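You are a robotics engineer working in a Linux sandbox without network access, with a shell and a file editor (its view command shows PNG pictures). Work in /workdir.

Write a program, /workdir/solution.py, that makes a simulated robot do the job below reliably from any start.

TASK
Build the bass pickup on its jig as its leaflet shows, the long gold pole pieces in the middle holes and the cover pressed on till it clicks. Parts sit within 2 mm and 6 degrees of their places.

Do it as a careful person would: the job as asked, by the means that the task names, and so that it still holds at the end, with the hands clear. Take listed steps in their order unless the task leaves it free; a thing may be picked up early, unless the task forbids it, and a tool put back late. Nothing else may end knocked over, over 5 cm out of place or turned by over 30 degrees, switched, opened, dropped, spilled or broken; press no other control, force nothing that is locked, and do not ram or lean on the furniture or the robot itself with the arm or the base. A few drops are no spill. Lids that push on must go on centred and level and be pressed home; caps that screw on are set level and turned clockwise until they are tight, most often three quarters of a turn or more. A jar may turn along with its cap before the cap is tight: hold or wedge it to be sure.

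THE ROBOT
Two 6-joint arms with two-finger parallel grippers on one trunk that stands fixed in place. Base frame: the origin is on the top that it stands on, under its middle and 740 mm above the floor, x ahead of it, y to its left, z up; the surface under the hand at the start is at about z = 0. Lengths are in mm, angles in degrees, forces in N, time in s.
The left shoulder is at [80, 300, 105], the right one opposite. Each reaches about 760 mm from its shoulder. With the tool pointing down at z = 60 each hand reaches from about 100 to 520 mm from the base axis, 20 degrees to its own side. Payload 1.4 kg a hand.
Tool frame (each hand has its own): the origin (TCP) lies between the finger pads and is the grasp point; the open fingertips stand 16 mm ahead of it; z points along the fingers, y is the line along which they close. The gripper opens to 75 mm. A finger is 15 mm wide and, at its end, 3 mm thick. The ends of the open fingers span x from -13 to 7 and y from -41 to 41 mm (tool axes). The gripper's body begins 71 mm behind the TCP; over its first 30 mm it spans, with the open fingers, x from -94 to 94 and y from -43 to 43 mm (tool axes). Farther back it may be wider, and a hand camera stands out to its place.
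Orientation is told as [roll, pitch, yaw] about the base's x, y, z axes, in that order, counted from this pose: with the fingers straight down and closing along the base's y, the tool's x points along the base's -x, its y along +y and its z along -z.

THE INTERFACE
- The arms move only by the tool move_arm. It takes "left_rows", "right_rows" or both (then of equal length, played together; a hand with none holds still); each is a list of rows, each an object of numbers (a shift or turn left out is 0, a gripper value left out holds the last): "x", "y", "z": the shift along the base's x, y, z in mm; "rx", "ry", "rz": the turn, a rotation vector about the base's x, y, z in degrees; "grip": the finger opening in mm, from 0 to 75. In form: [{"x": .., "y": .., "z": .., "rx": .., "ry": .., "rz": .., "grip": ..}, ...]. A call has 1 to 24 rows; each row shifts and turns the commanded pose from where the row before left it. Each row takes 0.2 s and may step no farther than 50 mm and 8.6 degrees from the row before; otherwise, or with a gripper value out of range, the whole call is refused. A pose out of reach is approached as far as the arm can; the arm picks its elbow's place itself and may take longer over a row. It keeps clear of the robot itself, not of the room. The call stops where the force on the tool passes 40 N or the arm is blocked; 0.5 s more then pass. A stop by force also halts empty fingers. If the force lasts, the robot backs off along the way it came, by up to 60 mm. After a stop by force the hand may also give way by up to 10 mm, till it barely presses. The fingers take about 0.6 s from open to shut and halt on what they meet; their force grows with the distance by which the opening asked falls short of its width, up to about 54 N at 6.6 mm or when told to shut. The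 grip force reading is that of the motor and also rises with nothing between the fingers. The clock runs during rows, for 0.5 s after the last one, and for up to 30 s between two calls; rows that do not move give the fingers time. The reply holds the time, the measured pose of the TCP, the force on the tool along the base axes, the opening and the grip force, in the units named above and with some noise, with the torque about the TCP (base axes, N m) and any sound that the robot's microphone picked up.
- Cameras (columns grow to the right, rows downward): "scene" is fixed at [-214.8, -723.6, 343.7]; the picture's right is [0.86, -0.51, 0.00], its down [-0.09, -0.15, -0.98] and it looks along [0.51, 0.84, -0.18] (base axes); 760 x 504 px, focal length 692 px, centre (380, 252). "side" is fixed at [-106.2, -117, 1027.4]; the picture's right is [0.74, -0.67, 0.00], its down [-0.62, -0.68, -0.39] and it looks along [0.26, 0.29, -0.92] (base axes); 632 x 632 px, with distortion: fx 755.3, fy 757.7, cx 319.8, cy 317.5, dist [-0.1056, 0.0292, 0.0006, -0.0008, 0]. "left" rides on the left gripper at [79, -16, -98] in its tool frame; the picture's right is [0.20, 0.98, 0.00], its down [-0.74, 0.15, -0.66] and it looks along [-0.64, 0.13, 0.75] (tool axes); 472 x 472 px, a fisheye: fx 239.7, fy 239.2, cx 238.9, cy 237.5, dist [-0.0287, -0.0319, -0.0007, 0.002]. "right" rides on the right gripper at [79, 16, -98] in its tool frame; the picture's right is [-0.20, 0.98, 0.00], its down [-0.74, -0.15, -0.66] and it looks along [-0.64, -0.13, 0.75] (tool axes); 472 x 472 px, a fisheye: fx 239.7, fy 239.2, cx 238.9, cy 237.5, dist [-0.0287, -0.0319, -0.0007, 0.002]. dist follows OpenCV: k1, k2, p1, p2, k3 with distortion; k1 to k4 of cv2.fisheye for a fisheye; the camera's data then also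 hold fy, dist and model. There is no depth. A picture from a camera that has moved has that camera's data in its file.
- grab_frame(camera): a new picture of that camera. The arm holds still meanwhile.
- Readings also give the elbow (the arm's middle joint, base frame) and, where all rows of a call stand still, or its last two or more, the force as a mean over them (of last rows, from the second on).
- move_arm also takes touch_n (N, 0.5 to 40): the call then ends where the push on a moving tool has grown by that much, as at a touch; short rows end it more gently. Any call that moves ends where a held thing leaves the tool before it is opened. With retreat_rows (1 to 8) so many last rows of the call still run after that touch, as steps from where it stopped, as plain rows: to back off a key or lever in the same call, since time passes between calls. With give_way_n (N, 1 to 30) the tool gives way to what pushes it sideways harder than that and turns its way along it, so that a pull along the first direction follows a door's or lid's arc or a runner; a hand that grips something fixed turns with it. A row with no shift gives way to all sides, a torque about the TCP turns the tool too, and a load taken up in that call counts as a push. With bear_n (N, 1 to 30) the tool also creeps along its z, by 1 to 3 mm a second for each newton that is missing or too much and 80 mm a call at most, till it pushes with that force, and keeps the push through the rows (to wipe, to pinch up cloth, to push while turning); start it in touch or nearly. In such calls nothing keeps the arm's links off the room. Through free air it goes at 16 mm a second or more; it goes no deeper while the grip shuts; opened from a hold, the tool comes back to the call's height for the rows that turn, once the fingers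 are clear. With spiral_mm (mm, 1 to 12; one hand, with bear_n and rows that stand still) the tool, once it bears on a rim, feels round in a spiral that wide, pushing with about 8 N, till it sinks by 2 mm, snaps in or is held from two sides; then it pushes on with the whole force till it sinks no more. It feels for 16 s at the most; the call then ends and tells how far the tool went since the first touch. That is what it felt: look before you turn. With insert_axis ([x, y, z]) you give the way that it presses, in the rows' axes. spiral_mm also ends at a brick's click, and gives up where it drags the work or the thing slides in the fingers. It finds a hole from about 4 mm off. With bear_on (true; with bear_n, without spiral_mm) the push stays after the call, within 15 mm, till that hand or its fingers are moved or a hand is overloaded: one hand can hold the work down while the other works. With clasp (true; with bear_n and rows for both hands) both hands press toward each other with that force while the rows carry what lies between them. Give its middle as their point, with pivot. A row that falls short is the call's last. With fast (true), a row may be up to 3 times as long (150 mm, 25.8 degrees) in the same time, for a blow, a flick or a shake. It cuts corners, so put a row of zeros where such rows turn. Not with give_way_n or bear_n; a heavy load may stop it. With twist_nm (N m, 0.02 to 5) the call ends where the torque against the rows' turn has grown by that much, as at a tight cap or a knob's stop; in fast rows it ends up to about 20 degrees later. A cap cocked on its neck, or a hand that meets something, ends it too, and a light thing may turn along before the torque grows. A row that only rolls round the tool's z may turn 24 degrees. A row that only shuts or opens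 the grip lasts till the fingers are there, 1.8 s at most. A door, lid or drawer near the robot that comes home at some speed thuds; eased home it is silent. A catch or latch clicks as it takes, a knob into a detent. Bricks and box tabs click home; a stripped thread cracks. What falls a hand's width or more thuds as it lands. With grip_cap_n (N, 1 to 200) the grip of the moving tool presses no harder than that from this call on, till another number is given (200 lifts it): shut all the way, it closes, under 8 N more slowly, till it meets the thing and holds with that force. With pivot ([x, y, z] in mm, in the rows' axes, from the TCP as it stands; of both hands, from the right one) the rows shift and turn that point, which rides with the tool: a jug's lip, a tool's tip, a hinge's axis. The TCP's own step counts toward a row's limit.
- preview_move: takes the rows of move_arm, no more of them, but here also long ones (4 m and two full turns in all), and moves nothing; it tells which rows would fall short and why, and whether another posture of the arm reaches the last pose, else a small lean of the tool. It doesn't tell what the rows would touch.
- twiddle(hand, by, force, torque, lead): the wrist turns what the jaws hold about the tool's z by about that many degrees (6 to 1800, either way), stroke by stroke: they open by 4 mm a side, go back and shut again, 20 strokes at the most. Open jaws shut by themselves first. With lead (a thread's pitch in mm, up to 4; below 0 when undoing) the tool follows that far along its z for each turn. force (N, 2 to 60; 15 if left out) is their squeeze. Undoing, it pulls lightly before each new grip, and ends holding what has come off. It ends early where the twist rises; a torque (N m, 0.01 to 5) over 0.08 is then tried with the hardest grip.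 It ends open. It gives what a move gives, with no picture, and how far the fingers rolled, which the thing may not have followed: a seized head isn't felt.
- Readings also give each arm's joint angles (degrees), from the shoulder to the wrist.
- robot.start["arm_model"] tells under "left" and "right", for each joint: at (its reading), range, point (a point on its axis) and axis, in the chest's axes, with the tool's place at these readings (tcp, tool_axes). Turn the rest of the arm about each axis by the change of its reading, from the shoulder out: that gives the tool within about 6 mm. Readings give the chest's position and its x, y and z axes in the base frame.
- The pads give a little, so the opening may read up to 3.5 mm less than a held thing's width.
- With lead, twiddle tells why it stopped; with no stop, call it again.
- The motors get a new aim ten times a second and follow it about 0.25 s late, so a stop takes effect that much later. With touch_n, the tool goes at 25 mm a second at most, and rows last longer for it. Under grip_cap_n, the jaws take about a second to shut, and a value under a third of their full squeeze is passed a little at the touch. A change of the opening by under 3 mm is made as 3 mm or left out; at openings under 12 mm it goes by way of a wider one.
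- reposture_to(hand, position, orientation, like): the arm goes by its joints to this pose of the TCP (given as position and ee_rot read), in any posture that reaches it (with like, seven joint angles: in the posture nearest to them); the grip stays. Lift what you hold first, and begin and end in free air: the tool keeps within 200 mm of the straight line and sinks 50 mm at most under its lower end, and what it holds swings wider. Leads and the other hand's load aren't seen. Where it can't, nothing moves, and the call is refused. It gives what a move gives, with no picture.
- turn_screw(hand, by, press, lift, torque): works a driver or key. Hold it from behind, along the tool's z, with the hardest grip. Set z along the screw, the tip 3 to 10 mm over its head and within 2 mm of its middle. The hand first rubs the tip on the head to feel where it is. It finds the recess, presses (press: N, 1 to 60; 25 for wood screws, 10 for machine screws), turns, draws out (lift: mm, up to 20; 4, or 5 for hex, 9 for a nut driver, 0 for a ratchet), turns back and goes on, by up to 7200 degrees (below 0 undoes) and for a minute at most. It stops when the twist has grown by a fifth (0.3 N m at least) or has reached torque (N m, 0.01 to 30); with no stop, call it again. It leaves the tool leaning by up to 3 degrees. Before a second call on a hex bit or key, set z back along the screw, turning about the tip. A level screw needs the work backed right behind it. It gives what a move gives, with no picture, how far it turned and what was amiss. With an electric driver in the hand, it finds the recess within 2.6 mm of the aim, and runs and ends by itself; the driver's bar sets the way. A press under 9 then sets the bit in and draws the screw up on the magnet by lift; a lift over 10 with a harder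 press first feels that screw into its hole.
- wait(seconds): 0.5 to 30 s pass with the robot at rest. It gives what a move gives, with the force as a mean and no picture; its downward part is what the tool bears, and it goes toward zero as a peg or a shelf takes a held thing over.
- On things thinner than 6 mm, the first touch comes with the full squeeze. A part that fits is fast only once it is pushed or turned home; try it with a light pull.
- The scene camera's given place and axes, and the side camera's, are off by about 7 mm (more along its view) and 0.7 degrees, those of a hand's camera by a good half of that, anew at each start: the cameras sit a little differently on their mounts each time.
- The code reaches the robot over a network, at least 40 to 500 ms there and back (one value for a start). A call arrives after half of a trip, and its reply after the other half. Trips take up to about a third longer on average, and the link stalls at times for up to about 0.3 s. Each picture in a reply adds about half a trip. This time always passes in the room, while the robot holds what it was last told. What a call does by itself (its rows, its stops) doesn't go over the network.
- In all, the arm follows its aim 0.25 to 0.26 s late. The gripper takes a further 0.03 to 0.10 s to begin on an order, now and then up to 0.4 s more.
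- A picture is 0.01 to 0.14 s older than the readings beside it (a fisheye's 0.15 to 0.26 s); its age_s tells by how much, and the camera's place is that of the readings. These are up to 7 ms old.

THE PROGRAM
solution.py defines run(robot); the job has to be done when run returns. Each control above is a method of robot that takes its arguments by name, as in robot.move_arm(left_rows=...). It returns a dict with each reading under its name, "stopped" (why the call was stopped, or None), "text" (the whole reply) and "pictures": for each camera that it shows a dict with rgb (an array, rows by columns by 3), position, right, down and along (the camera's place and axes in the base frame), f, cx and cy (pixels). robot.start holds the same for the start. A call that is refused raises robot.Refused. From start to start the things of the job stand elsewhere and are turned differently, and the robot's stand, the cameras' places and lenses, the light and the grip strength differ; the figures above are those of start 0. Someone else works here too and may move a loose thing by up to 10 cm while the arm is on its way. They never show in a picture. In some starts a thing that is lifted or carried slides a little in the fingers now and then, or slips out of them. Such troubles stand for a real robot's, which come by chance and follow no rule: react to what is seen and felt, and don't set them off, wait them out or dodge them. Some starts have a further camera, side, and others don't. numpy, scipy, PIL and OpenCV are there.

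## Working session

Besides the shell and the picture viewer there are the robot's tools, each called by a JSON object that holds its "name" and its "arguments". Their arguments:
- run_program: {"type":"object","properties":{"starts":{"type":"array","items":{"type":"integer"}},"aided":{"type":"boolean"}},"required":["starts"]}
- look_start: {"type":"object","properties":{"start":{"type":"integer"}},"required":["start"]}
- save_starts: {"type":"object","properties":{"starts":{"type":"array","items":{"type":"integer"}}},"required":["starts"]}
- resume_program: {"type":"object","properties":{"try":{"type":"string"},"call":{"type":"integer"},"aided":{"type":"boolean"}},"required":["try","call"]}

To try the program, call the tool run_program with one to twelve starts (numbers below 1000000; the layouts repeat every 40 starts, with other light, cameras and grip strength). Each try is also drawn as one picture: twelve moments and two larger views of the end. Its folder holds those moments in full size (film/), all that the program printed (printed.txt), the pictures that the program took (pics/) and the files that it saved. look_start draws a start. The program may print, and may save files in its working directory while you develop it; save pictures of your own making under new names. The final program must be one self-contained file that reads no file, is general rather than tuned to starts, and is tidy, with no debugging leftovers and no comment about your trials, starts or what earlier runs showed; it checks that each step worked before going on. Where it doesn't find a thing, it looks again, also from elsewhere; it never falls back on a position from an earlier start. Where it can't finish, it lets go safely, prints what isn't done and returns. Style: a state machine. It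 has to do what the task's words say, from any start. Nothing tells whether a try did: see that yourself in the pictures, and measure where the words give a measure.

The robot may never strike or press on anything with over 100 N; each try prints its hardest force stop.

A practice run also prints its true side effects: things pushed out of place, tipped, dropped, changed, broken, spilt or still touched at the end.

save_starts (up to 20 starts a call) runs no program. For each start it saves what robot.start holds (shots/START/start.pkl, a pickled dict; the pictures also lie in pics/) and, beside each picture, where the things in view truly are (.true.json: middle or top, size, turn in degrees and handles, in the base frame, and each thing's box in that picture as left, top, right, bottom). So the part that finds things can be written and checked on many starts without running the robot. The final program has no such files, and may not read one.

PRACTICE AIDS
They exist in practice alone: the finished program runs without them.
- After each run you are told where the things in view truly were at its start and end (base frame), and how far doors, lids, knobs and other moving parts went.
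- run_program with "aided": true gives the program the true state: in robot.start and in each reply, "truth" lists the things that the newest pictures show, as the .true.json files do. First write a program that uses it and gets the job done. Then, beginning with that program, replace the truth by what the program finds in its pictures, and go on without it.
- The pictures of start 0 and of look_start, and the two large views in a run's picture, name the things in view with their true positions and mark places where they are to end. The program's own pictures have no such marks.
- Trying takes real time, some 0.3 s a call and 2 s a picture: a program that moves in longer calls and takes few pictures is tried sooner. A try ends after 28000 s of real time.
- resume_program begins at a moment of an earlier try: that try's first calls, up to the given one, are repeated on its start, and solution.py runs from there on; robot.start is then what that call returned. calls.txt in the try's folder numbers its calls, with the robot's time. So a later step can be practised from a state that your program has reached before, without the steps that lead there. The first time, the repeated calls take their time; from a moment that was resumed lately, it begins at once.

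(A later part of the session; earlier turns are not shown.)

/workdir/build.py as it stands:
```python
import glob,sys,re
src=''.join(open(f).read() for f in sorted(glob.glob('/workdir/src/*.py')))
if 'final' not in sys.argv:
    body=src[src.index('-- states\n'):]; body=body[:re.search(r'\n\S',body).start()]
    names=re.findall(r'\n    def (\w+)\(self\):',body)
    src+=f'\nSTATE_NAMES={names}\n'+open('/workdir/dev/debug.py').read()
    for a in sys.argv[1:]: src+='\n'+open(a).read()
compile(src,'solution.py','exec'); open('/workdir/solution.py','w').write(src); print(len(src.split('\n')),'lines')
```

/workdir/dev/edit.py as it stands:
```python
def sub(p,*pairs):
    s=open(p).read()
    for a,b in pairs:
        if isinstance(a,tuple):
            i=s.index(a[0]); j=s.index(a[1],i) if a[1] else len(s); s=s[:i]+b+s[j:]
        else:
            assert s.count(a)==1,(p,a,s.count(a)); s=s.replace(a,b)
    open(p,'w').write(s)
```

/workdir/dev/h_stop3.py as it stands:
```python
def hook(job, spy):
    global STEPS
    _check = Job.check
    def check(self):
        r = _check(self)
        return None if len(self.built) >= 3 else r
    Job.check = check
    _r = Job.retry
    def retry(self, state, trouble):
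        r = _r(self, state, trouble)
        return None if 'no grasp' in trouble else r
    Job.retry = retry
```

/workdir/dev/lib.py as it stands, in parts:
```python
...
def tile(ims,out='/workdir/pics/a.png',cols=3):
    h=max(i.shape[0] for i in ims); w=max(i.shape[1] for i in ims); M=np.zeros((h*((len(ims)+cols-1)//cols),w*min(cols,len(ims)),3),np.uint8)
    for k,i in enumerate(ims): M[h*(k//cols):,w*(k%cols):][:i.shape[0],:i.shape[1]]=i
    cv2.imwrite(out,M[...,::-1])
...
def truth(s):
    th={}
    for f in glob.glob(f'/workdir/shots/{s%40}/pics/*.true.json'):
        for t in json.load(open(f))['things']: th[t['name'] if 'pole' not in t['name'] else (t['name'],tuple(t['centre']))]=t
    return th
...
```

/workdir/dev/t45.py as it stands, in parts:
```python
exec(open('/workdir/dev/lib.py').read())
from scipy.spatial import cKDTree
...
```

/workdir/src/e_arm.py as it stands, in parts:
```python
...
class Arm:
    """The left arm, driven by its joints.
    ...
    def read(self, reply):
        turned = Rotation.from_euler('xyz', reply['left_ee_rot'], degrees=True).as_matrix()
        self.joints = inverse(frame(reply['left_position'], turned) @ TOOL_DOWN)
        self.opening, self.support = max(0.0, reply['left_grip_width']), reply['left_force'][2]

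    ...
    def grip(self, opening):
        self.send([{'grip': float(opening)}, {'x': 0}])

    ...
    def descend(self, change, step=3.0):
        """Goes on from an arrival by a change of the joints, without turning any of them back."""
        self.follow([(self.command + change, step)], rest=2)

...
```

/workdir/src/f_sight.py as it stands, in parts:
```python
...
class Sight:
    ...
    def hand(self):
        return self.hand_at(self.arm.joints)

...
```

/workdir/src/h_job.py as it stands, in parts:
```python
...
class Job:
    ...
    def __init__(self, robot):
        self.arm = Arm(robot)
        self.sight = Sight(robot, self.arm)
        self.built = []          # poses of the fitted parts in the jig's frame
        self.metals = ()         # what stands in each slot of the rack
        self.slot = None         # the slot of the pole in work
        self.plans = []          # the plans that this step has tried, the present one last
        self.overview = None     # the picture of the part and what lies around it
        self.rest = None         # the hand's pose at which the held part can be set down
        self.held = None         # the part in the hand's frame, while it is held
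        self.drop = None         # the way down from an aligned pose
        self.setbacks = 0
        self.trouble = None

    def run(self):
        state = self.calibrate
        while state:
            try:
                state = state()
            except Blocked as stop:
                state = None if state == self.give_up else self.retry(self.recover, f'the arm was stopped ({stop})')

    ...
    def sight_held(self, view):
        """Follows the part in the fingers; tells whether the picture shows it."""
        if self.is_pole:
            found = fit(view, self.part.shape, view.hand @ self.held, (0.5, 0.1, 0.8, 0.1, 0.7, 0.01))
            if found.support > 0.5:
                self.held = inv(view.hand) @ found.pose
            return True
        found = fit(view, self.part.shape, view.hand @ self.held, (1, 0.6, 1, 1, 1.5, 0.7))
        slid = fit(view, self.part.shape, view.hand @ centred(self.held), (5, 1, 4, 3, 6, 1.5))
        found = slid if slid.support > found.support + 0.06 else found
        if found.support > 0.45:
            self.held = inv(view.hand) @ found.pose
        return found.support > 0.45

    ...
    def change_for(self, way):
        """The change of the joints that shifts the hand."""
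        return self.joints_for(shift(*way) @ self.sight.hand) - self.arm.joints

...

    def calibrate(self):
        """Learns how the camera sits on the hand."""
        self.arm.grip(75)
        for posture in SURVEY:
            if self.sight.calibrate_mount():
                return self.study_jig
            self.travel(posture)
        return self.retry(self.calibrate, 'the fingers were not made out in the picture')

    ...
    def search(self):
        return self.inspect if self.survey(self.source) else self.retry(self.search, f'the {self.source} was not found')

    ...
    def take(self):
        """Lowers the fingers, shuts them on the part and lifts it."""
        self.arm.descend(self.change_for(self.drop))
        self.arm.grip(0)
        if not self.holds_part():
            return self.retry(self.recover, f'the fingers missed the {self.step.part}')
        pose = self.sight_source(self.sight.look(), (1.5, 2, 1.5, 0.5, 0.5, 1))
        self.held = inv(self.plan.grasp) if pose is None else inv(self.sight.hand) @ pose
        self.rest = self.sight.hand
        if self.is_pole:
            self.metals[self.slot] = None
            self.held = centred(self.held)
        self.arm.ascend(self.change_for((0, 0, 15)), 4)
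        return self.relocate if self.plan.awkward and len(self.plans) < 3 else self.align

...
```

```bash
cd /workdir && cat > dev/t46.py <<'E'
exec(open('/workdir/dev/lib.py').read())
ref=cv2.imread('/workdir/shots/18/pics/000_scene.png')[...,::-1]
up=lambda im:cv2.resize(im,None,fx=2,fy=2,interpolation=cv2.INTER_CUBIC)
ref=up(ref); quad=np.float32([(371,125),(535,151),(492,355),(310,274)])*2
m=np.zeros(ref.shape[:2],np.uint8); cv2.fillConvexPoly(m,np.int32(np.float32([(371,125),(512,148),(510,215),(475,345),(310,274)])*2),255)
S=cv2.SIFT_create(contrastThreshold=.02); k0,d0=S.detectAndCompute(cv2.cvtColor(ref,cv2.COLOR_RGB2GRAY),m)
W,H=250,215; H0=cv2.getPerspectiveTransform(quad,np.float32([(0,0),(W,0),(W,H),(0,H)])); ims=[]
for s in range(40):
    im=up(cv2.imread(f'/workdir/shots/{s}/pics/000_scene.png')[...,::-1]); k,d=S.detectAndCompute(cv2.cvtColor(im,cv2.COLOR_RGB2GRAY),None)
    M=[a for a,b in cv2.BFMatcher().knnMatch(d0,d,k=2) if a.distance<.85*b.distance]
    Hh,ok=cv2.findHomography(np.float32([k[a.trainIdx].pt for a in M]),np.float32([k0[a.queryIdx].pt for a in M]),cv2.RANSAC,4)
    o=cv2.warpPerspective(im,H0@Hh,(W,H)); cv2.putText(o,str(s),(200,14),0,.5,(255,0,0),2); ims.append(o)
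tile(ims,cols=7)
hi=0
for s in range(40):
    for k,t in truth(s).items():
        c=t.get('centre'); 
        if c and c[1]<-200 and c[0]<520 and c[2]>30: print(s,k,c,t.get('size'))
E
python dev/t46.py | head
```

```text
(no output)
```

View /workdir/pics/a.png

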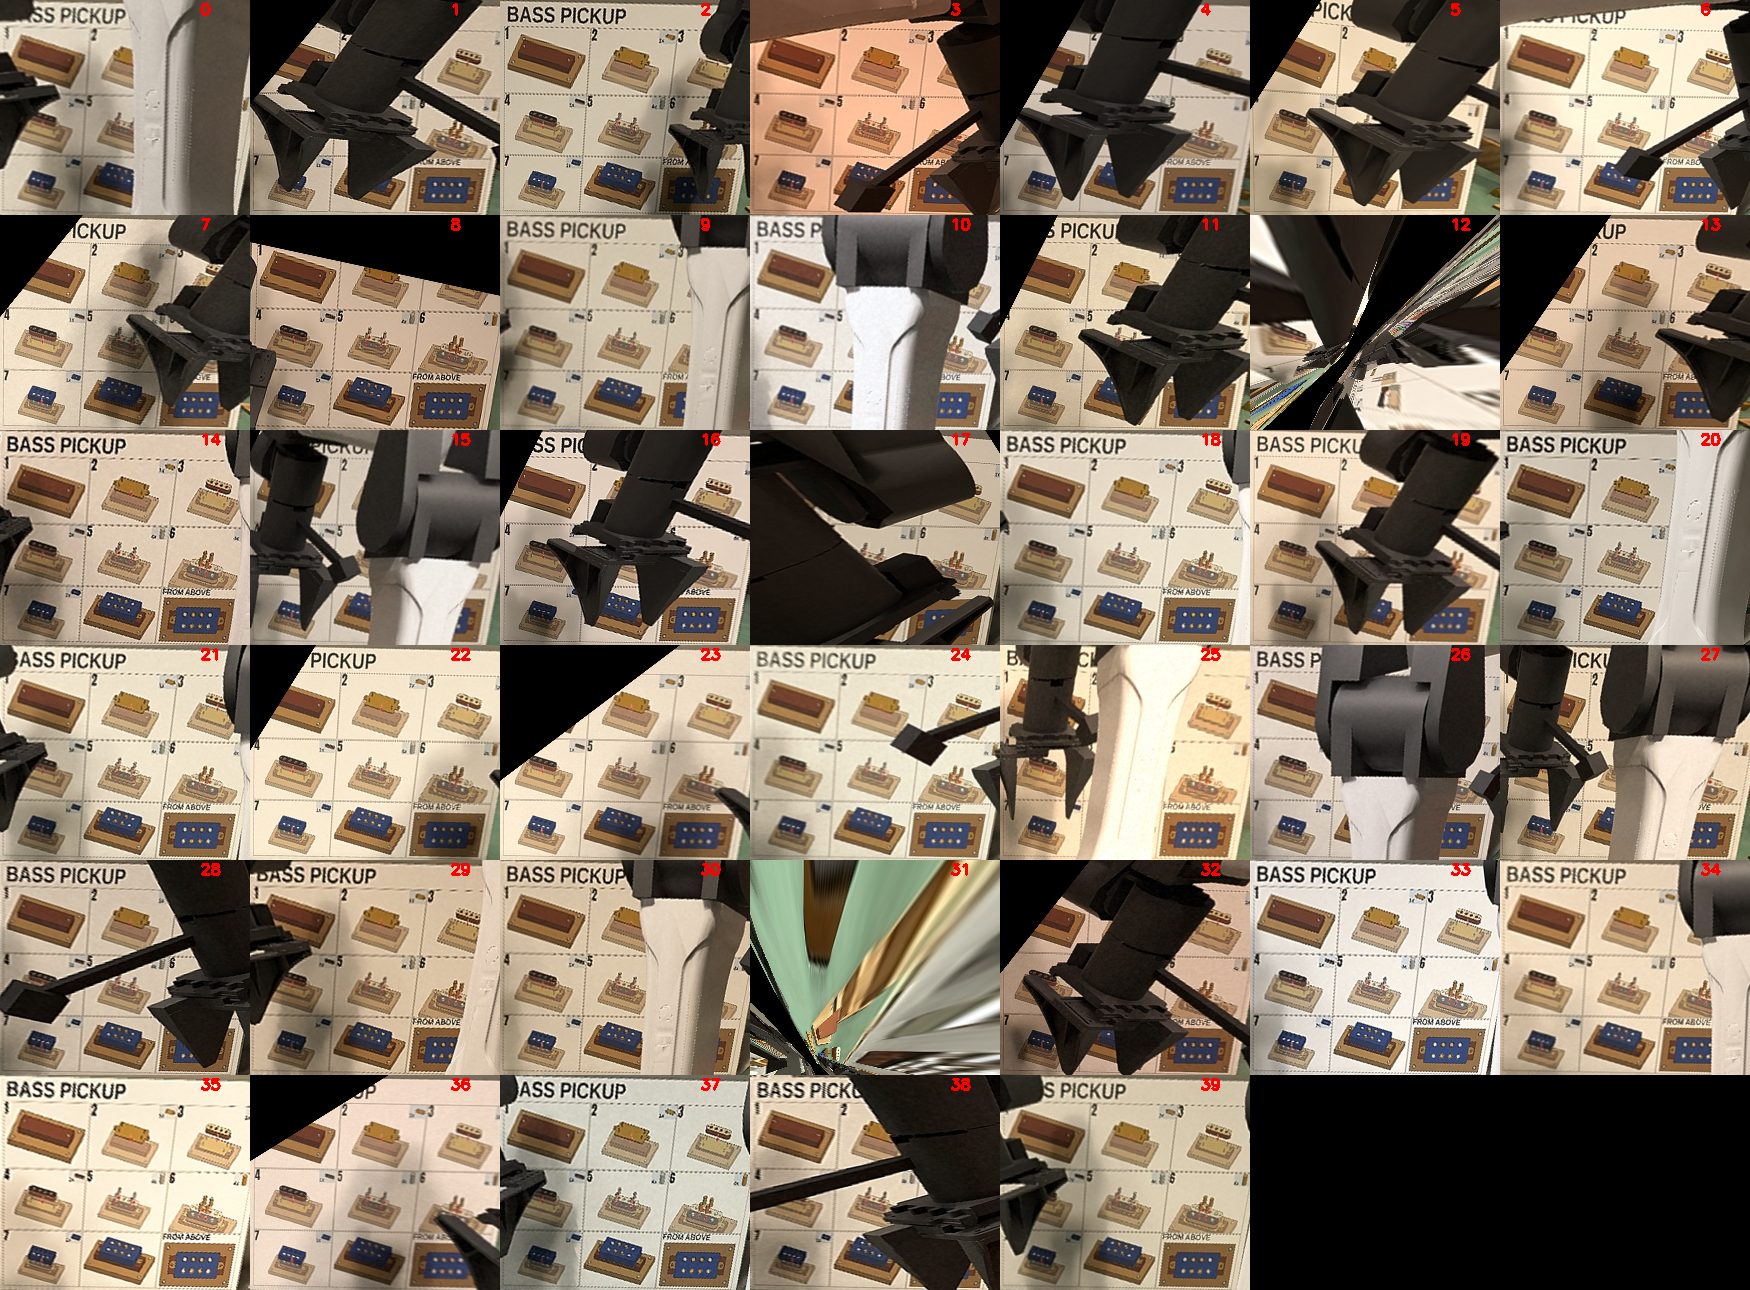

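```bash
cd /workdir && cat > dev/t47.py <<'E'
import glob,re,sys,numpy as np,collections
S=collections.defaultdict(list)
for d in sorted(sum((glob.glob(f'/workdir/runs/{r}_*') for r in sys.argv[1:]),[])):
    try: lines=open(d+'/log.txt').read().split('\n')
    except Exception: continue
    st,step='',0; per=collections.OrderedDict()
    for l in lines:
        m=re.match(r'STATE (\w+) (\d+)',l)
        if m: st,step=m.group(1),int(m.group(2))
        m=re.search(r'fit@(\d+) (\S+) .* sup (\S+)',l)
        if m:
            who=m.group(2); kind='pole' if 3<=step<=10 else step; key=(m.group(1),who,kind,st)
            if who=='sight_jig' and key in per: key=(m.group(1),'base',kind,st)
            per[key]=max(per.get(key,0),float(m.group(3)))
    for (n,who,kind,st),v in per.items(): S[(who,str(kind))].append((v,d[-11:].lstrip('_')+':'+n))
for k in sorted(S):
    A=sorted(S[k]); print(k,len(A),np.percentile([a[0] for a in A],[1,5,50]).round(2),A[:4])
E
python dev/t47.py 023 026
```

```text
('<genexpr>', '0') 23 [0.8  0.81 0.86] [(0.8, '026_start64:41'), (0.81, '023_start20:58'), (0.81, '026_start71:36'), (0.83, '023_start12:43')]
('<genexpr>', '1') 23 [0.94 0.94 0.97] [(0.94, '023_start12:70'), (0.94, '026_start71:62'), (0.94, '026_start72:70'), (0.94, '026_start78:65')]
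('<genexpr>', '11') 22 [0.68 0.72 0.8 ] [(0.67, '026_start72:353'), (0.72, '023_start20:340'), (0.72, '026_start64:419'), (0.75, '023_start12:333')]
('<genexpr>', '2') 24 [0.64 0.69 0.83] [(0.62, '026_start78:93'), (0.69, '023_start27:96'), (0.71, '023_start18:347'), (0.74, '026_start64:103')]
('base', '1') 137 [0.79 0.85 0.96] [(0.74, '026_start72:70'), (0.79, '026_start64:71'), (0.8, '023_start25:72'), (0.81, '023_start27:65')]
('base', '11') 137 [0.66 0.77 0.91] [(0.64, '026_start64:419'), (0.65, '023_start25:366'), (0.68, '026_start66:326'), (0.7, '023_start18:606')]
('base', '2') 129 [0.78 0.81 0.9 ] [(0.77, '026_start72:94'), (0.78, '023_start16:94'), (0.78, '023_start27:92'), (0.79, '023_start25:115')]
('base', 'pole') 1111 [0.51 0.58 0.88] [(0.43, '026_start72:320'), (0.44, '023_start20:204'), (0.44, '023_start27:194'), (0.44, '026_start66:185')]
('calibrate_mount', '0') 23 [0.89 0.93 0.94] [(0.88, '023_start12:2'), (0.93, '023_start20:2'), (0.93, '023_start23:2'), (0.93, '023_start31:2')]
('sight_held', '0') 142 [0.61 0.66 0.8 ] [(0.61, '023_start20:52'), (0.61, '023_start25:33'), (0.62, '023_start20:44'), (0.63, '023_start20:48')]
('sight_held', '1') 137 [0.89 0.92 0.97] [(0.88, '023_start12:62'), (0.89, '023_start25:62'), (0.9, '023_start12:64'), (0.91, '023_start25:54')]
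('sight_held', '11') 137 [0.76 0.79 0.9 ] [(0.73, '026_start72:343'), (0.75, '023_start25:356'), (0.77, '023_start27:360'), (0.78, '026_start64:412')]
('sight_held', '2') 129 [0.48 0.57 0.76] [(0.41, '026_start78:81'), (0.47, '026_start78:89'), (0.52, '026_start78:83'), (0.52, '026_start78:87')]
('sight_held', 'pole') 933 [0.21 0.33 0.67] [(0.14, '023_start25:305'), (0.14, '026_start59:317'), (0.17, '026_start71:116'), (0.2, '023_start12:150')]
('sight_jig', '0') 140 [0.71 0.83 0.92] [(0.69, '026_start72:37'), (0.71, '026_start72:31'), (0.72, '026_start72:35'), (0.73, '026_start72:33')]
('sight_jig', '1') 137 [0.87 0.91 0.95] [(0.83, '026_start72:70'), (0.87, '026_start71:62'), (0.88, '023_start25:72'), (0.88, '023_start27:65')]
('sight_jig', '11') 137 [0.7  0.75 0.89] [(0.66, '023_start12:323'), (0.69, '026_start97:319'), (0.72, '026_start73:347'), (0.73, '023_start27:368')]
('sight_jig', '2') 129 [0.86 0.88 0.93] [(0.86, '023_start12:89'), (0.86, '023_start27:96'), (0.86, '026_start71:90'), (0.87, '023_start12:93')]
('sight_jig', 'pole') 1111 [0.73 0.78 0.87] [(0.63, '026_start71:284'), (0.64, '026_start71:286'), (0.68, '026_start71:290'), (0.7, '026_start71:282')]
('sight_source', '0') 80 [0.8  0.83 0.91] [(0.75, '026_start97:24'), (0.81, '023_start13:16'), (0.82, '026_start72:22'), (0.82, '026_start72:25')]
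('sight_source', '1') 73 [0.15 0.93 0.99] [(0.14, '023_start15:50'), (0.15, '023_start23:49'), (0.24, '023_start16:45'), (0.9, '023_start12:50')]
('sight_source', '11') 73 [0.93 0.96 0.99] [(0.92, '026_start72:329'), (0.94, '026_start76:318'), (0.95, '026_start72:334'), (0.96, '023_start20:322')]
('sight_source', '2') 84 [0.57 0.74 0.92] [(0.24, '026_start74:77'), (0.64, '026_start78:76'), (0.69, '026_start71:77'), (0.7, '026_start71:74')]
('sight_source', 'pole') 600 [0.62 0.68 0.83] [(0.56, '023_start20:119'), (0.59, '026_start73:116'), (0.6, '023_start12:103'), (0.6, '023_start20:164')]
```

```bash
cd /workdir && cat > /tmp/e.py <<'E'
exec(open('dev/edit.py').read())
sub('src/h_job.py',
("""        if found.support > 0.45:
            self.held = inv(view.hand) @ found.pose
        return found.support > 0.45""","""        if found.support > 0.38:
            self.held = inv(view.hand) @ found.pose
        return found.support > 0.38"""),
("""        self.arm.descend(self.change_for(self.drop))
        self.arm.grip(0)""","""        depth = self.sight.hand[2, 3] + self.drop[2]
        self.arm.descend(self.change_for(self.drop))
        if self.sight.hand[2, 3] > depth + 2.5 and self.arm.support < 6:
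            self.arm.descend(self.change_for(self.drop * (depth - self.sight.hand[2, 3]) / self.drop[2]))
        self.arm.grip(0)"""),
("""        state = self.calibrate
""","""        state = self.make_room
"""),
("""    def calibrate(self):
        \"\"\"Learns how the camera sits on the hand.\"\"\"
        self.arm.grip(75)
""","""    def make_room(self):
        \"\"\"Draws the idle right hand up and aside.\"\"\"
        self.robot.move_arm(right_rows=[{'x': -15, 'y': -25, 'z': 15}] * 3)
        return self.calibrate

    def calibrate(self):
        \"\"\"Learns how the camera sits on the hand.\"\"\"
        self.arm.grip(75)
"""),
("        self.arm = Arm(robot)\n","        self.robot, self.arm = robot, Arm(robot)\n"))
E
python /tmp/e.py; python build.py dev/h_stop3.py
```

```text
1541 lines
```

{"name": "run_program", "arguments": {"starts": [58,98,138,80,120,79,119,69,110,52]}}

```text
start 58: the program ran to its end; ended at 251 s after 343 calls; force stops 0; side effects: none; picture: runs/027_start58/film.png
truly, at the start (base frame, mm): brass baseplate middle [274.0, 219.0, 23.0], turned 50.0 degrees; black coil middle [300.0, 246.0, 8.0], turned -60.0 degrees; cream coil middle [52.0, 138.0, 8.0], turned -171.0 degrees; short silver pole piece middle [169.0, -76.0, 16.0], turned -122.0 degrees; long gold pole piece middle [260.0, -83.0, 17.0], turned -122.0 degrees; long gold pole piece middle [158.0, -19.0, 17.0], turned -122.0 degrees; short silver pole piece middle [203.0, -97.0, 16.0], turned -122.0 degrees; short silver pole piece middle [226.0, -61.0, 16.0], turned -122.0 degrees; long gold pole piece middle [135.0, -55.0, 17.0], turned -122.0 degrees; long gold pole piece middle [237.0, -118.0, 17.0], turned -122.0 degrees; short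 silver pole piece middle [192.0, -40.0, 16.0], turned -122.0 degrees; blue pickup cover middle [318.0, 99.0, 9.0], turned -81.0 degrees; white pickguard middle [431.0, -248.0, 16.0], turned -90.0 degrees; cream pickup ring middle [335.0, -292.0, 18.0], turned -90.0 degrees; ribbed parts board middle [380.0, -250.0, 7.0], turned -90.0 degrees; cream pickup ring middle [335.0, -208.0, 18.0], turned -90.0 degrees
truly, at the end (base frame, mm): brass baseplate middle [210.0, 110.0, 35.0], turned -90.0 degrees; black coil middle [199.0, 110.0, 39.0], turned -90.0 degrees; cream coil middle [223.0, 110.0, 39.0], turned -90.0 degrees; short silver pole piece middle [169.0, -76.0, 16.0], turned -122.0 degrees; long gold pole piece middle [260.0, -83.0, 17.0], turned -122.0 degrees; long gold pole piece middle [158.0, -19.0, 17.0], turned -122.0 degrees; short silver pole piece middle [203.0, -97.0, 16.0], turned -122.0 degrees; short silver pole piece middle [226.0, -61.0, 16.0], turned -122.0 degrees; long gold pole piece middle [135.0, -55.0, 17.0], turned -122.0 degrees; long gold pole piece middle [237.0, -118.0, 17.0], turned -122.0 degrees; short silver pole piece middle [192.0, -40.0, 16.0], turned -122.0 degrees; blue pickup cover middle [318.0, 99.0, 9.0], turned -81.0 degrees; cream pickup ring middle [335.0, -292.0, 18.0], turned -90.0 degrees; baseplate rest middle [185.0, 278.0, 8.0], turned -90.0 degrees; ribbed parts board middle [380.0, -250.0, 7.0], turned -90.0 degrees; pole piece holder middle [197.0, -69.0, 6.0], turned -122.0 degrees
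built 3 calls 343 sim 251 real 300 click 0 []

start 98: the program ran to its end; ended at 302 s after 411 calls; force stops 0; side effects: none; picture: runs/027_start98/film.png
truly, at the start (base frame, mm): brass baseplate middle [274.0, 219.0, 23.0], turned 50.0 degrees; black coil middle [300.0, 246.0, 8.0], turned -60.0 degrees; cream coil middle [52.0, 138.0, 8.0], turned -171.0 degrees; short silver pole piece middle [169.0, -76.0, 16.0], turned -122.0 degrees; long gold pole piece middle [260.0, -83.0, 17.0], turned -122.0 degrees; long gold pole piece middle [158.0, -19.0, 17.0], turned -122.0 degrees; short silver pole piece middle [203.0, -97.0, 16.0], turned -122.0 degrees; short silver pole piece middle [226.0, -61.0, 16.0], turned -122.0 degrees; long gold pole piece middle [135.0, -55.0, 17.0], turned -122.0 degrees; long gold pole piece middle [237.0, -118.0, 17.0], turned -122.0 degrees; short silver pole piece middle [192.0, -40.0, 16.0], turned -122.0 degrees; blue pickup cover middle [318.0, 99.0, 9.0], turned -81.0 degrees; white pickguard middle [431.0, -248.0, 16.0], turned -90.0 degrees; cream pickup ring middle [335.0, -292.0, 18.0], turned -90.0 degrees; ribbed parts board middle [380.0, -250.0, 7.0], turned -90.0 degrees; cream pickup ring middle [335.0, -208.0, 18.0], turned -90.0 degrees
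truly, at the end (base frame, mm): brass baseplate middle [210.0, 110.0, 35.0], turned -90.0 degrees; black coil middle [198.0, 110.0, 39.0], turned -90.0 degrees; cream coil middle [222.0, 110.0, 39.0], turned -90.0 degrees; short silver pole piece middle [169.0, -76.0, 16.0], turned -122.0 degrees; long gold pole piece middle [260.0, -83.0, 17.0], turned -122.0 degrees; long gold pole piece middle [158.0, -19.0, 17.0], turned -122.0 degrees; short silver pole piece middle [203.0, -97.0, 16.0], turned -122.0 degrees; short silver pole piece middle [226.0, -61.0, 16.0], turned -122.0 degrees; long gold pole piece middle [135.0, -55.0, 17.0], turned -122.0 degrees; long gold pole piece middle [237.0, -118.0, 17.0], turned -122.0 degrees; short silver pole piece middle [192.0, -40.0, 16.0], turned -122.0 degrees; blue pickup cover middle [318.0, 99.0, 9.0], turned -81.0 degrees; cream pickup ring middle [335.0, -292.0, 18.0], turned -90.0 degrees; baseplate rest middle [185.0, 278.0, 8.0], turned -90.0 degrees; ribbed parts board middle [380.0, -250.0, 7.0], turned -90.0 degrees; pole piece holder middle [197.0, -69.0, 6.0], turned -122.0 degrees
built 3 calls 411 sim 302 real 420 click 0 ['2:ack coil did not go in', '2:ack coil did not go in', '2:ack coil did not go in']

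start 138: the program ran to its end; ended at 265 s after 366 calls; force stops 0; side effects: none; picture: runs/027_start138/film.png
truly, at the start (base frame, mm): brass baseplate middle [274.0, 219.0, 23.0], turned 50.0 degrees; black coil middle [300.0, 246.0, 8.0], turned -60.0 degrees; cream coil middle [52.0, 138.0, 8.0], turned -171.0 degrees; short silver pole piece middle [169.0, -76.0, 16.0], turned -122.0 degrees; long gold pole piece middle [260.0, -83.0, 17.0], turned -122.0 degrees; long gold pole piece middle [158.0, -19.0, 17.0], turned -122.0 degrees; short silver pole piece middle [203.0, -97.0, 16.0], turned -122.0 degrees; short silver pole piece middle [226.0, -61.0, 16.0], turned -122.0 degrees; long gold pole piece middle [135.0, -55.0, 17.0], turned -122.0 degrees; long gold pole piece middle [237.0, -118.0, 17.0], turned -122.0 degrees; short silver pole piece middle [192.0, -40.0, 16.0], turned -122.0 degrees; blue pickup cover middle [318.0, 99.0, 9.0], turned -81.0 degrees; white pickguard middle [431.0, -248.0, 16.0], turned -90.0 degrees; cream pickup ring middle [335.0, -292.0, 18.0], turned -90.0 degrees; ribbed parts board middle [380.0, -250.0, 7.0], turned -90.0 degrees; cream pickup ring middle [335.0, -208.0, 18.0], turned -90.0 degrees
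truly, at the end (base frame, mm): brass baseplate middle [210.0, 110.0, 35.0], turned -90.0 degrees; black coil middle [199.0, 109.0, 39.0], turned -90.0 degrees; cream coil middle [223.0, 110.0, 39.0], turned -90.0 degrees; short silver pole piece middle [169.0, -76.0, 16.0], turned -122.0 degrees; long gold pole piece middle [260.0, -83.0, 17.0], turned -122.0 degrees; long gold pole piece middle [158.0, -19.0, 17.0], turned -122.0 degrees; short silver pole piece middle [203.0, -97.0, 16.0], turned -122.0 degrees; short silver pole piece middle [226.0, -61.0, 16.0], turned -122.0 degrees; long gold pole piece middle [135.0, -55.0, 17.0], turned -122.0 degrees; long gold pole piece middle [237.0, -118.0, 17.0], turned -122.0 degrees; short silver pole piece middle [192.0, -40.0, 16.0], turned -122.0 degrees; blue pickup cover middle [318.0, 99.0, 9.0], turned -81.0 degrees; cream pickup ring middle [335.0, -292.0, 18.0], turned -90.0 degrees; baseplate rest middle [185.0, 278.0, 8.0], turned -90.0 degrees; ribbed parts board middle [380.0, -250.0, 7.0], turned -90.0 degrees; pole piece holder middle [197.0, -69.0, 6.0], turned -122.0 degrees
built 3 calls 366 sim 265 real 352 click 0 ['2: now the measured one)']

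start 80: the program ran to its end; ended at 272 s after 135 calls; force stops 1, the hardest at 40 N; side effects: none; picture: runs/027_start80/film.png
truly, at the start (base frame, mm): brass baseplate middle [267.0, 250.0, 17.0], turned -100.0 degrees; black coil middle [-38.0, 326.0, 8.0], turned 81.0 degrees; cream coil middle [212.0, 416.0, 8.0], turned 102.0 degrees; short silver pole piece middle [141.0, 38.0, 16.0], turned -102.0 degrees; long gold pole piece middle [228.0, 62.0, 17.0], turned -102.0 degrees; long gold pole piece middle [111.0, 87.0, 17.0], turned -102.0 degrees; short silver pole piece middle [180.0, 29.0, 16.0], turned -102.0 degrees; short silver pole piece middle [189.0, 70.0, 16.0], turned -102.0 degrees; long gold pole piece middle [102.0, 46.0, 17.0], turned -102.0 degrees; long gold pole piece middle [219.0, 21.0, 17.0], turned -102.0 degrees; short silver pole piece middle [150.0, 79.0, 16.0], turned -102.0 degrees; blue pickup cover middle [309.0, 201.0, 9.0], turned -98.0 degrees; knurled cap nut middle [451.0, -195.0, 8.0], turned -90.0 degrees; white pickguard middle [381.0, -148.0, 16.0], turned -90.0 degrees; cream pickup ring middle [285.0, -192.0, 18.0], turned -90.0 degrees; bass pickup leaflet middle [487.0, 228.0, 133.0], turned -84.0 degrees
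truly, at the end (base frame, mm): brass baseplate middle [160.0, 211.0, 35.0], turned 90.0 degrees; black coil middle [148.0, 210.0, 39.0], turned -90.0 degrees; cream coil middle [173.0, 210.0, 39.0], turned -90.0 degrees; short silver pole piece middle [141.0, 38.0, 16.0], turned -102.0 degrees; long gold pole piece middle [228.0, 62.0, 17.0], turned -102.0 degrees; long gold pole piece middle [111.0, 87.0, 17.0], turned -102.0 degrees; short silver pole piece middle [180.0, 29.0, 16.0], turned -102.0 degrees; short silver pole piece middle [189.0, 70.0, 16.0], turned -102.0 degrees; long gold pole piece middle [102.0, 46.0, 17.0], turned -102.0 degrees; long gold pole piece middle [219.0, 21.0, 17.0], turned -102.0 degrees; short silver pole piece middle [150.0, 79.0, 16.0], turned -102.0 degrees; blue pickup cover middle [311.0, 199.0, 9.0], turned -98.0 degrees; pole piece holder middle [165.0, 54.0, 6.0], turned -102.0 degrees; baseplate rest middle [135.0, 378.0, 8.0], turned -90.0 degrees; guitar body leaflet middle [543.0, -475.0, 183.0], turned -90.0 degrees; cream pickup ring middle [285.0, -192.0, 18.0], turned -90.0 degrees
built 3 calls 135 sim 272 real 311 click 0 ['0: now the measured one)', '2:et over the black coil']

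start 120: the program ran to its end; ended at 243 s after 126 calls; force stops 0; side effects: none; picture: runs/027_start120/film.png
truly, at the start (base frame, mm): brass baseplate middle [267.0, 250.0, 17.0], turned -100.0 degrees; black coil middle [-38.0, 326.0, 8.0], turned 81.0 degrees; cream coil middle [212.0, 416.0, 8.0], turned 102.0 degrees; short silver pole piece middle [141.0, 38.0, 16.0], turned -102.0 degrees; long gold pole piece middle [228.0, 62.0, 17.0], turned -102.0 degrees; long gold pole piece middle [111.0, 87.0, 17.0], turned -102.0 degrees; short silver pole piece middle [180.0, 29.0, 16.0], turned -102.0 degrees; short silver pole piece middle [189.0, 70.0, 16.0], turned -102.0 degrees; long gold pole piece middle [102.0, 46.0, 17.0], turned -102.0 degrees; long gold pole piece middle [219.0, 21.0, 17.0], turned -102.0 degrees; short silver pole piece middle [150.0, 79.0, 16.0], turned -102.0 degrees; blue pickup cover middle [309.0, 201.0, 9.0], turned -98.0 degrees; knurled cap nut middle [451.0, -195.0, 8.0], turned -90.0 degrees; white pickguard middle [381.0, -148.0, 16.0], turned -90.0 degrees; cream pickup ring middle [285.0, -192.0, 18.0], turned -90.0 degrees; bass pickup leaflet middle [487.0, 228.0, 133.0], turned -84.0 degrees
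truly, at the end (base frame, mm): brass baseplate middle [161.0, 210.0, 35.0], turned 90.0 degrees; black coil middle [148.0, 210.0, 39.0], turned -90.0 degrees; cream coil middle [173.0, 210.0, 39.0], turned -90.0 degrees; short silver pole piece middle [141.0, 38.0, 16.0], turned -102.0 degrees; long gold pole piece middle [228.0, 62.0, 17.0], turned -102.0 degrees; long gold pole piece middle [111.0, 87.0, 17.0], turned -102.0 degrees; short silver pole piece middle [180.0, 29.0, 16.0], turned -102.0 degrees; short silver pole piece middle [189.0, 70.0, 16.0], turned -102.0 degrees; long gold pole piece middle [102.0, 46.0, 17.0], turned -102.0 degrees; long gold pole piece middle [219.0, 21.0, 17.0], turned -102.0 degrees; short silver pole piece middle [150.0, 79.0, 16.0], turned -102.0 degrees; blue pickup cover middle [310.0, 200.0, 9.0], turned -98.0 degrees; pole piece holder middle [165.0, 54.0, 6.0], turned -102.0 degrees; baseplate rest middle [135.0, 378.0, 8.0], turned -90.0 degrees; guitar body leaflet middle [543.0, -475.0, 183.0], turned -90.0 degrees; cream pickup ring middle [285.0, -192.0, 18.0], turned -90.0 degrees
built 3 calls 126 sim 243 real 287 click 0 ['2: now the measured one)']

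start 79: the program ran to its end; ended at 264 s after 137 calls; force stops 0; side effects: none; picture: runs/027_start79/film.png
truly, at the start (base frame, mm): brass baseplate middle [274.0, 436.0, 7.0], turned -18.0 degrees; black coil middle [-52.0, 303.0, 8.0], turned -1.0 degrees; cream coil middle [32.0, 155.0, 8.0], turned -56.0 degrees; short silver pole piece middle [183.0, -8.0, 16.0], turned -63.0 degrees; long gold pole piece middle [235.0, 67.0, 17.0], turned -63.0 degrees; long gold pole piece middle [128.0, 11.0, 17.0], turned -63.0 degrees; short silver pole piece middle [219.0, 11.0, 16.0], turned -63.0 degrees; short silver pole piece middle [199.0, 48.0, 16.0], turned -63.0 degrees; long gold pole piece middle [148.0, -26.0, 17.0], turned -63.0 degrees; long gold pole piece middle [254.0, 29.0, 17.0], turned -63.0 degrees; short silver pole piece middle [164.0, 30.0, 16.0], turned -63.0 degrees; blue pickup cover middle [247.0, 208.0, 9.0], turned -90.0 degrees; knurled cap nut middle [451.0, -195.0, 8.0], turned -90.0 degrees; white pickguard middle [381.0, -148.0, 16.0], turned -90.0 degrees; bass pickup leaflet middle [479.0, 207.0, 133.0], turned -84.0 degrees; cream pickup ring middle [285.0, -192.0, 18.0], turned -90.0 degrees
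truly, at the end (base frame, mm): brass baseplate middle [160.0, 210.0, 35.0], turned 90.0 degrees; black coil middle [148.0, 211.0, 39.0], turned 90.0 degrees; cream coil middle [173.0, 210.0, 39.0], turned -90.0 degrees; short silver pole piece middle [183.0, -8.0, 16.0], turned -63.0 degrees; long gold pole piece middle [235.0, 67.0, 17.0], turned -63.0 degrees; long gold pole piece middle [128.0, 11.0, 17.0], turned -63.0 degrees; short silver pole piece middle [219.0, 11.0, 16.0], turned -63.0 degrees; short silver pole piece middle [199.0, 48.0, 16.0], turned -63.0 degrees; long gold pole piece middle [148.0, -26.0, 17.0], turned -63.0 degrees; long gold pole piece middle [254.0, 29.0, 17.0], turned -63.0 degrees; short silver pole piece middle [164.0, 30.0, 16.0], turned -63.0 degrees; blue pickup cover middle [247.0, 208.0, 9.0], turned -90.0 degrees; baseplate rest middle [135.0, 378.0, 8.0], turned -90.0 degrees; pole piece holder middle [191.0, 20.0, 6.0], turned -63.0 degrees; guitar body leaflet middle [549.0, -476.0, 183.0], turned -91.0 degrees; cream pickup ring middle [285.0, -192.0, 18.0], turned -90.0 degrees
built 3 calls 137 sim 264 real 325 click 0 []

start 119: the program ran to its end; ended at 522 s after 264 calls; force stops 0; side effects: none; picture: runs/027_start119/film.png
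truly, at the start (base frame, mm): brass baseplate middle [274.0, 436.0, 7.0], turned -18.0 degrees; black coil middle [-52.0, 303.0, 8.0], turned -1.0 degrees; cream coil middle [32.0, 155.0, 8.0], turned -56.0 degrees; short silver pole piece middle [183.0, -8.0, 16.0], turned -63.0 degrees; long gold pole piece middle [235.0, 67.0, 17.0], turned -63.0 degrees; long gold pole piece middle [128.0, 11.0, 17.0], turned -63.0 degrees; short silver pole piece middle [219.0, 11.0, 16.0], turned -63.0 degrees; short silver pole piece middle [199.0, 48.0, 16.0], turned -63.0 degrees; long gold pole piece middle [148.0, -26.0, 17.0], turned -63.0 degrees; long gold pole piece middle [254.0, 29.0, 17.0], turned -63.0 degrees; short silver pole piece middle [164.0, 30.0, 16.0], turned -63.0 degrees; blue pickup cover middle [247.0, 208.0, 9.0], turned -90.0 degrees; knurled cap nut middle [451.0, -195.0, 8.0], turned -90.0 degrees; white pickguard middle [381.0, -148.0, 16.0], turned -90.0 degrees; bass pickup leaflet middle [479.0, 207.0, 133.0], turned -84.0 degrees; cream pickup ring middle [285.0, -192.0, 18.0], turned -90.0 degrees
truly, at the end (base frame, mm): brass baseplate middle [160.0, 210.0, 35.0], turned 90.0 degrees; black coil middle [149.0, 210.0, 39.0], turned 90.0 degrees; cream coil middle [173.0, 211.0, 39.0], turned 90.0 degrees; short silver pole piece middle [183.0, -8.0, 16.0], turned -63.0 degrees; long gold pole piece middle [235.0, 67.0, 17.0], turned -63.0 degrees; long gold pole piece middle [128.0, 11.0, 17.0], turned -63.0 degrees; short silver pole piece middle [219.0, 11.0, 16.0], turned -63.0 degrees; short silver pole piece middle [199.0, 48.0, 16.0], turned -63.0 degrees; long gold pole piece middle [148.0, -26.0, 17.0], turned -63.0 degrees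; long gold pole piece middle [254.0, 29.0, 17.0], turned -63.0 degrees; short silver pole piece middle [164.0, 30.0, 16.0], turned -63.0 degrees; blue pickup cover middle [247.0, 208.0, 9.0], turned -90.0 degrees; baseplate rest middle [135.0, 378.0, 8.0], turned -90.0 degrees; pole piece holder middle [191.0, 20.0, 6.0], turned -63.0 degrees; guitar body leaflet middle [547.0, -476.0, 183.0], turned -91.0 degrees; cream pickup ring middle [285.0, -192.0, 18.0], turned -90.0 degrees
built 3 calls 264 sim 522 real 590 click 0 ['1:et over the cream coil', '1:et over the cream coil', '1: now the measured one)', '1:et over the cream coil', '1: now the measured one)', '1:eam coil did not go in']

start 69: the program ran to its end; ended at 307 s after 143 calls; force stops 0; side effects: none; picture: runs/027_start69/film.png
truly, at the start (base frame, mm): brass baseplate middle [223.0, 338.0, 7.0], turned 1.0 degrees; black coil middle [278.0, 432.0, 8.0], turned 118.0 degrees; cream coil middle [-61.0, 319.0, 8.0], turned -47.0 degrees; short silver pole piece middle [180.0, 3.0, 16.0], turned -62.0 degrees; long gold pole piece middle [231.0, 78.0, 17.0], turned -62.0 degrees; long gold pole piece middle [125.0, 21.0, 17.0], turned -62.0 degrees; short silver pole piece middle [215.0, 22.0, 16.0], turned -62.0 degrees; short silver pole piece middle [195.0, 59.0, 16.0], turned -62.0 degrees; long gold pole piece middle [145.0, -16.0, 17.0], turned -62.0 degrees; long gold pole piece middle [250.0, 41.0, 17.0], turned -62.0 degrees; short silver pole piece middle [160.0, 40.0, 16.0], turned -62.0 degrees; blue pickup cover middle [274.0, 199.0, 9.0], turned -88.0 degrees; knurled cap nut middle [451.0, -195.0, 8.0], turned -90.0 degrees; white pickguard middle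 [381.0, -148.0, 16.0], turned -90.0 degrees; cream pickup ring middle [285.0, -192.0, 18.0], turned -90.0 degrees; bass pickup leaflet middle [481.0, 204.0, 133.0], turned -81.0 degrees
truly, at the end (base frame, mm): brass baseplate middle [160.0, 210.0, 35.0], turned -90.0 degrees; black coil middle [148.0, 210.0, 39.0], turned -90.0 degrees; cream coil middle [173.0, 210.0, 39.0], turned 90.0 degrees; short silver pole piece middle [180.0, 3.0, 16.0], turned -62.0 degrees; long gold pole piece middle [231.0, 78.0, 17.0], turned -62.0 degrees; long gold pole piece middle [125.0, 21.0, 17.0], turned -62.0 degrees; short silver pole piece middle [215.0, 22.0, 16.0], turned -62.0 degrees; short silver pole piece middle [195.0, 59.0, 16.0], turned -62.0 degrees; long gold pole piece middle [145.0, -16.0, 17.0], turned -62.0 degrees; long gold pole piece middle [250.0, 41.0, 17.0], turned -62.0 degrees; short silver pole piece middle [160.0, 40.0, 16.0], turned -62.0 degrees; blue pickup cover middle [274.0, 199.0, 9.0], turned -88.0 degrees; baseplate rest middle [135.0, 378.0, 8.0], turned -90.0 degrees; pole piece holder middle [188.0, 31.0, 6.0], turned -62.0 degrees; guitar body leaflet middle [543.0, -475.0, 183.0], turned -90.0 degrees; cream pickup ring middle [285.0, -192.0, 18.0], turned -90.0 degrees
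built 3 calls 143 sim 307 real 368 click 0 ['2:ack coil did not go in']

start 110: the program ran to its end; ended at 180 s after 98 calls; force stops 0; side effects: none; picture: runs/027_start110/film.png
truly, at the start (base frame, mm): brass baseplate middle [372.0, 304.0, 7.0], turned -167.0 degrees; black coil middle [141.0, 183.0, 8.0], turned 9.0 degrees; cream coil middle [147.0, 291.0, 8.0], turned -102.0 degrees; short silver pole piece middle [176.0, -108.0, 16.0], turned -88.0 degrees; long gold pole piece middle [255.0, -63.0, 17.0], turned -88.0 degrees; long gold pole piece middle [135.0, -68.0, 17.0], turned -88.0 degrees; short silver pole piece middle [216.0, -107.0, 16.0], turned -88.0 degrees; short silver pole piece middle [215.0, -65.0, 16.0], turned -88.0 degrees; long gold pole piece middle [136.0, -109.0, 17.0], turned -88.0 degrees; long gold pole piece middle [256.0, -105.0, 17.0], turned -88.0 degrees; short silver pole piece middle [175.0, -66.0, 16.0], turned -88.0 degrees; blue pickup cover middle [384.0, 16.0, 9.0], turned -67.0 degrees; cream pickup ring middle [385.0, -292.0, 18.0], turned -90.0 degrees; ribbed parts board middle [430.0, -250.0, 7.0], turned -90.0 degrees; cream pickup ring middle [385.0, -208.0, 18.0], turned -90.0 degrees; white pickguard middle [481.0, -248.0, 16.0], turned -90.0 degrees
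truly, at the end (base frame, mm): brass baseplate middle [260.0, 110.0, 35.0], turned 90.0 degrees; black coil middle [248.0, 110.0, 39.0], turned -90.0 degrees; cream coil middle [273.0, 110.0, 39.0], turned -90.0 degrees; short silver pole piece middle [176.0, -108.0, 16.0], turned -88.0 degrees; long gold pole piece middle [255.0, -63.0, 17.0], turned -88.0 degrees; long gold pole piece middle [135.0, -68.0, 17.0], turned -88.0 degrees; short silver pole piece middle [216.0, -107.0, 16.0], turned -88.0 degrees; short silver pole piece middle [215.0, -65.0, 16.0], turned -88.0 degrees; long gold pole piece middle [136.0, -109.0, 17.0], turned -88.0 degrees; long gold pole piece middle [256.0, -105.0, 17.0], turned -88.0 degrees; short silver pole piece middle [175.0, -66.0, 16.0], turned -88.0 degrees; blue pickup cover middle [384.0, 16.0, 9.0], turned -67.0 degrees; cream pickup ring middle [385.0, -292.0, 18.0], turned -90.0 degrees; preamp battery middle [275.0, -325.0, 9.0], turned 0.0 degrees; baseplate rest middle [235.0, 278.0, 8.0], turned -90.0 degrees; black pickup middle [275.0, -260.0, 10.0], turned -90.0 degrees
built 3 calls 98 sim 180 real 217 click 0 []

start 52: the program ran to its end; ended at 212 s after 110 calls; force stops 0; side effects: none; picture: runs/027_start52/film.png
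truly, at the start (base frame, mm): brass baseplate middle [380.0, 278.0, 22.0], turned 155.0 degrees; black coil middle [87.0, 153.0, 8.0], turned -178.0 degrees; cream coil middle [412.0, 248.0, 8.0], turned -65.0 degrees; short silver pole piece middle [269.0, -84.0, 16.0], turned -57.0 degrees; long gold pole piece middle [313.0, -6.0, 17.0], turned -57.0 degrees; long gold pole piece middle [212.0, -71.0, 17.0], turned -57.0 degrees; short silver pole piece middle [302.0, -63.0, 16.0], turned -57.0 degrees; short silver pole piece middle [279.0, -27.0, 16.0], turned -57.0 degrees; long gold pole piece middle [235.0, -106.0, 17.0], turned -57.0 degrees; long gold pole piece middle [336.0, -41.0, 17.0], turned -57.0 degrees; short silver pole piece middle [246.0, -49.0, 16.0], turned -57.0 degrees; blue pickup cover middle [396.0, 112.0, 9.0], turned -95.0 degrees; cream pickup ring middle [385.0, -292.0, 18.0], turned -90.0 degrees; ribbed parts board middle [430.0, -250.0, 7.0], turned -90.0 degrees; cream pickup ring middle [385.0, -208.0, 18.0], turned -90.0 degrees; white pickguard middle [481.0, -248.0, 16.0], turned -90.0 degrees
truly, at the end (base frame, mm): brass baseplate middle [260.0, 110.0, 35.0], turned 90.0 degrees; black coil middle [249.0, 110.0, 39.0], turned 90.0 degrees; cream coil middle [273.0, 110.0, 39.0], turned -90.0 degrees; short silver pole piece middle [269.0, -84.0, 16.0], turned -57.0 degrees; long gold pole piece middle [313.0, -6.0, 17.0], turned -57.0 degrees; long gold pole piece middle [212.0, -71.0, 17.0], turned -57.0 degrees; short silver pole piece middle [302.0, -63.0, 16.0], turned -57.0 degrees; short silver pole piece middle [279.0, -27.0, 16.0], turned -57.0 degrees; long gold pole piece middle [235.0, -106.0, 17.0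], turned -57.0 degrees; long gold pole piece middle [336.0, -41.0, 17.0], turned -57.0 degrees; short silver pole piece middle [246.0, -49.0, 16.0], turned -57.0 degrees; blue pickup cover middle [396.0, 112.0, 9.0], turned -95.0 degrees; cream pickup ring middle [385.0, -292.0, 18.0], turned -90.0 degrees; preamp battery middle [275.0, -325.0, 9.0], turned 0.0 degrees; baseplate rest middle [235.0, 278.0, 8.0], turned -90.0 degrees; pole piece holder middle [274.0, -56.0, 6.0], turned -57.0 degrees
built 3 calls 110 sim 212 real 272 click 0 []
```

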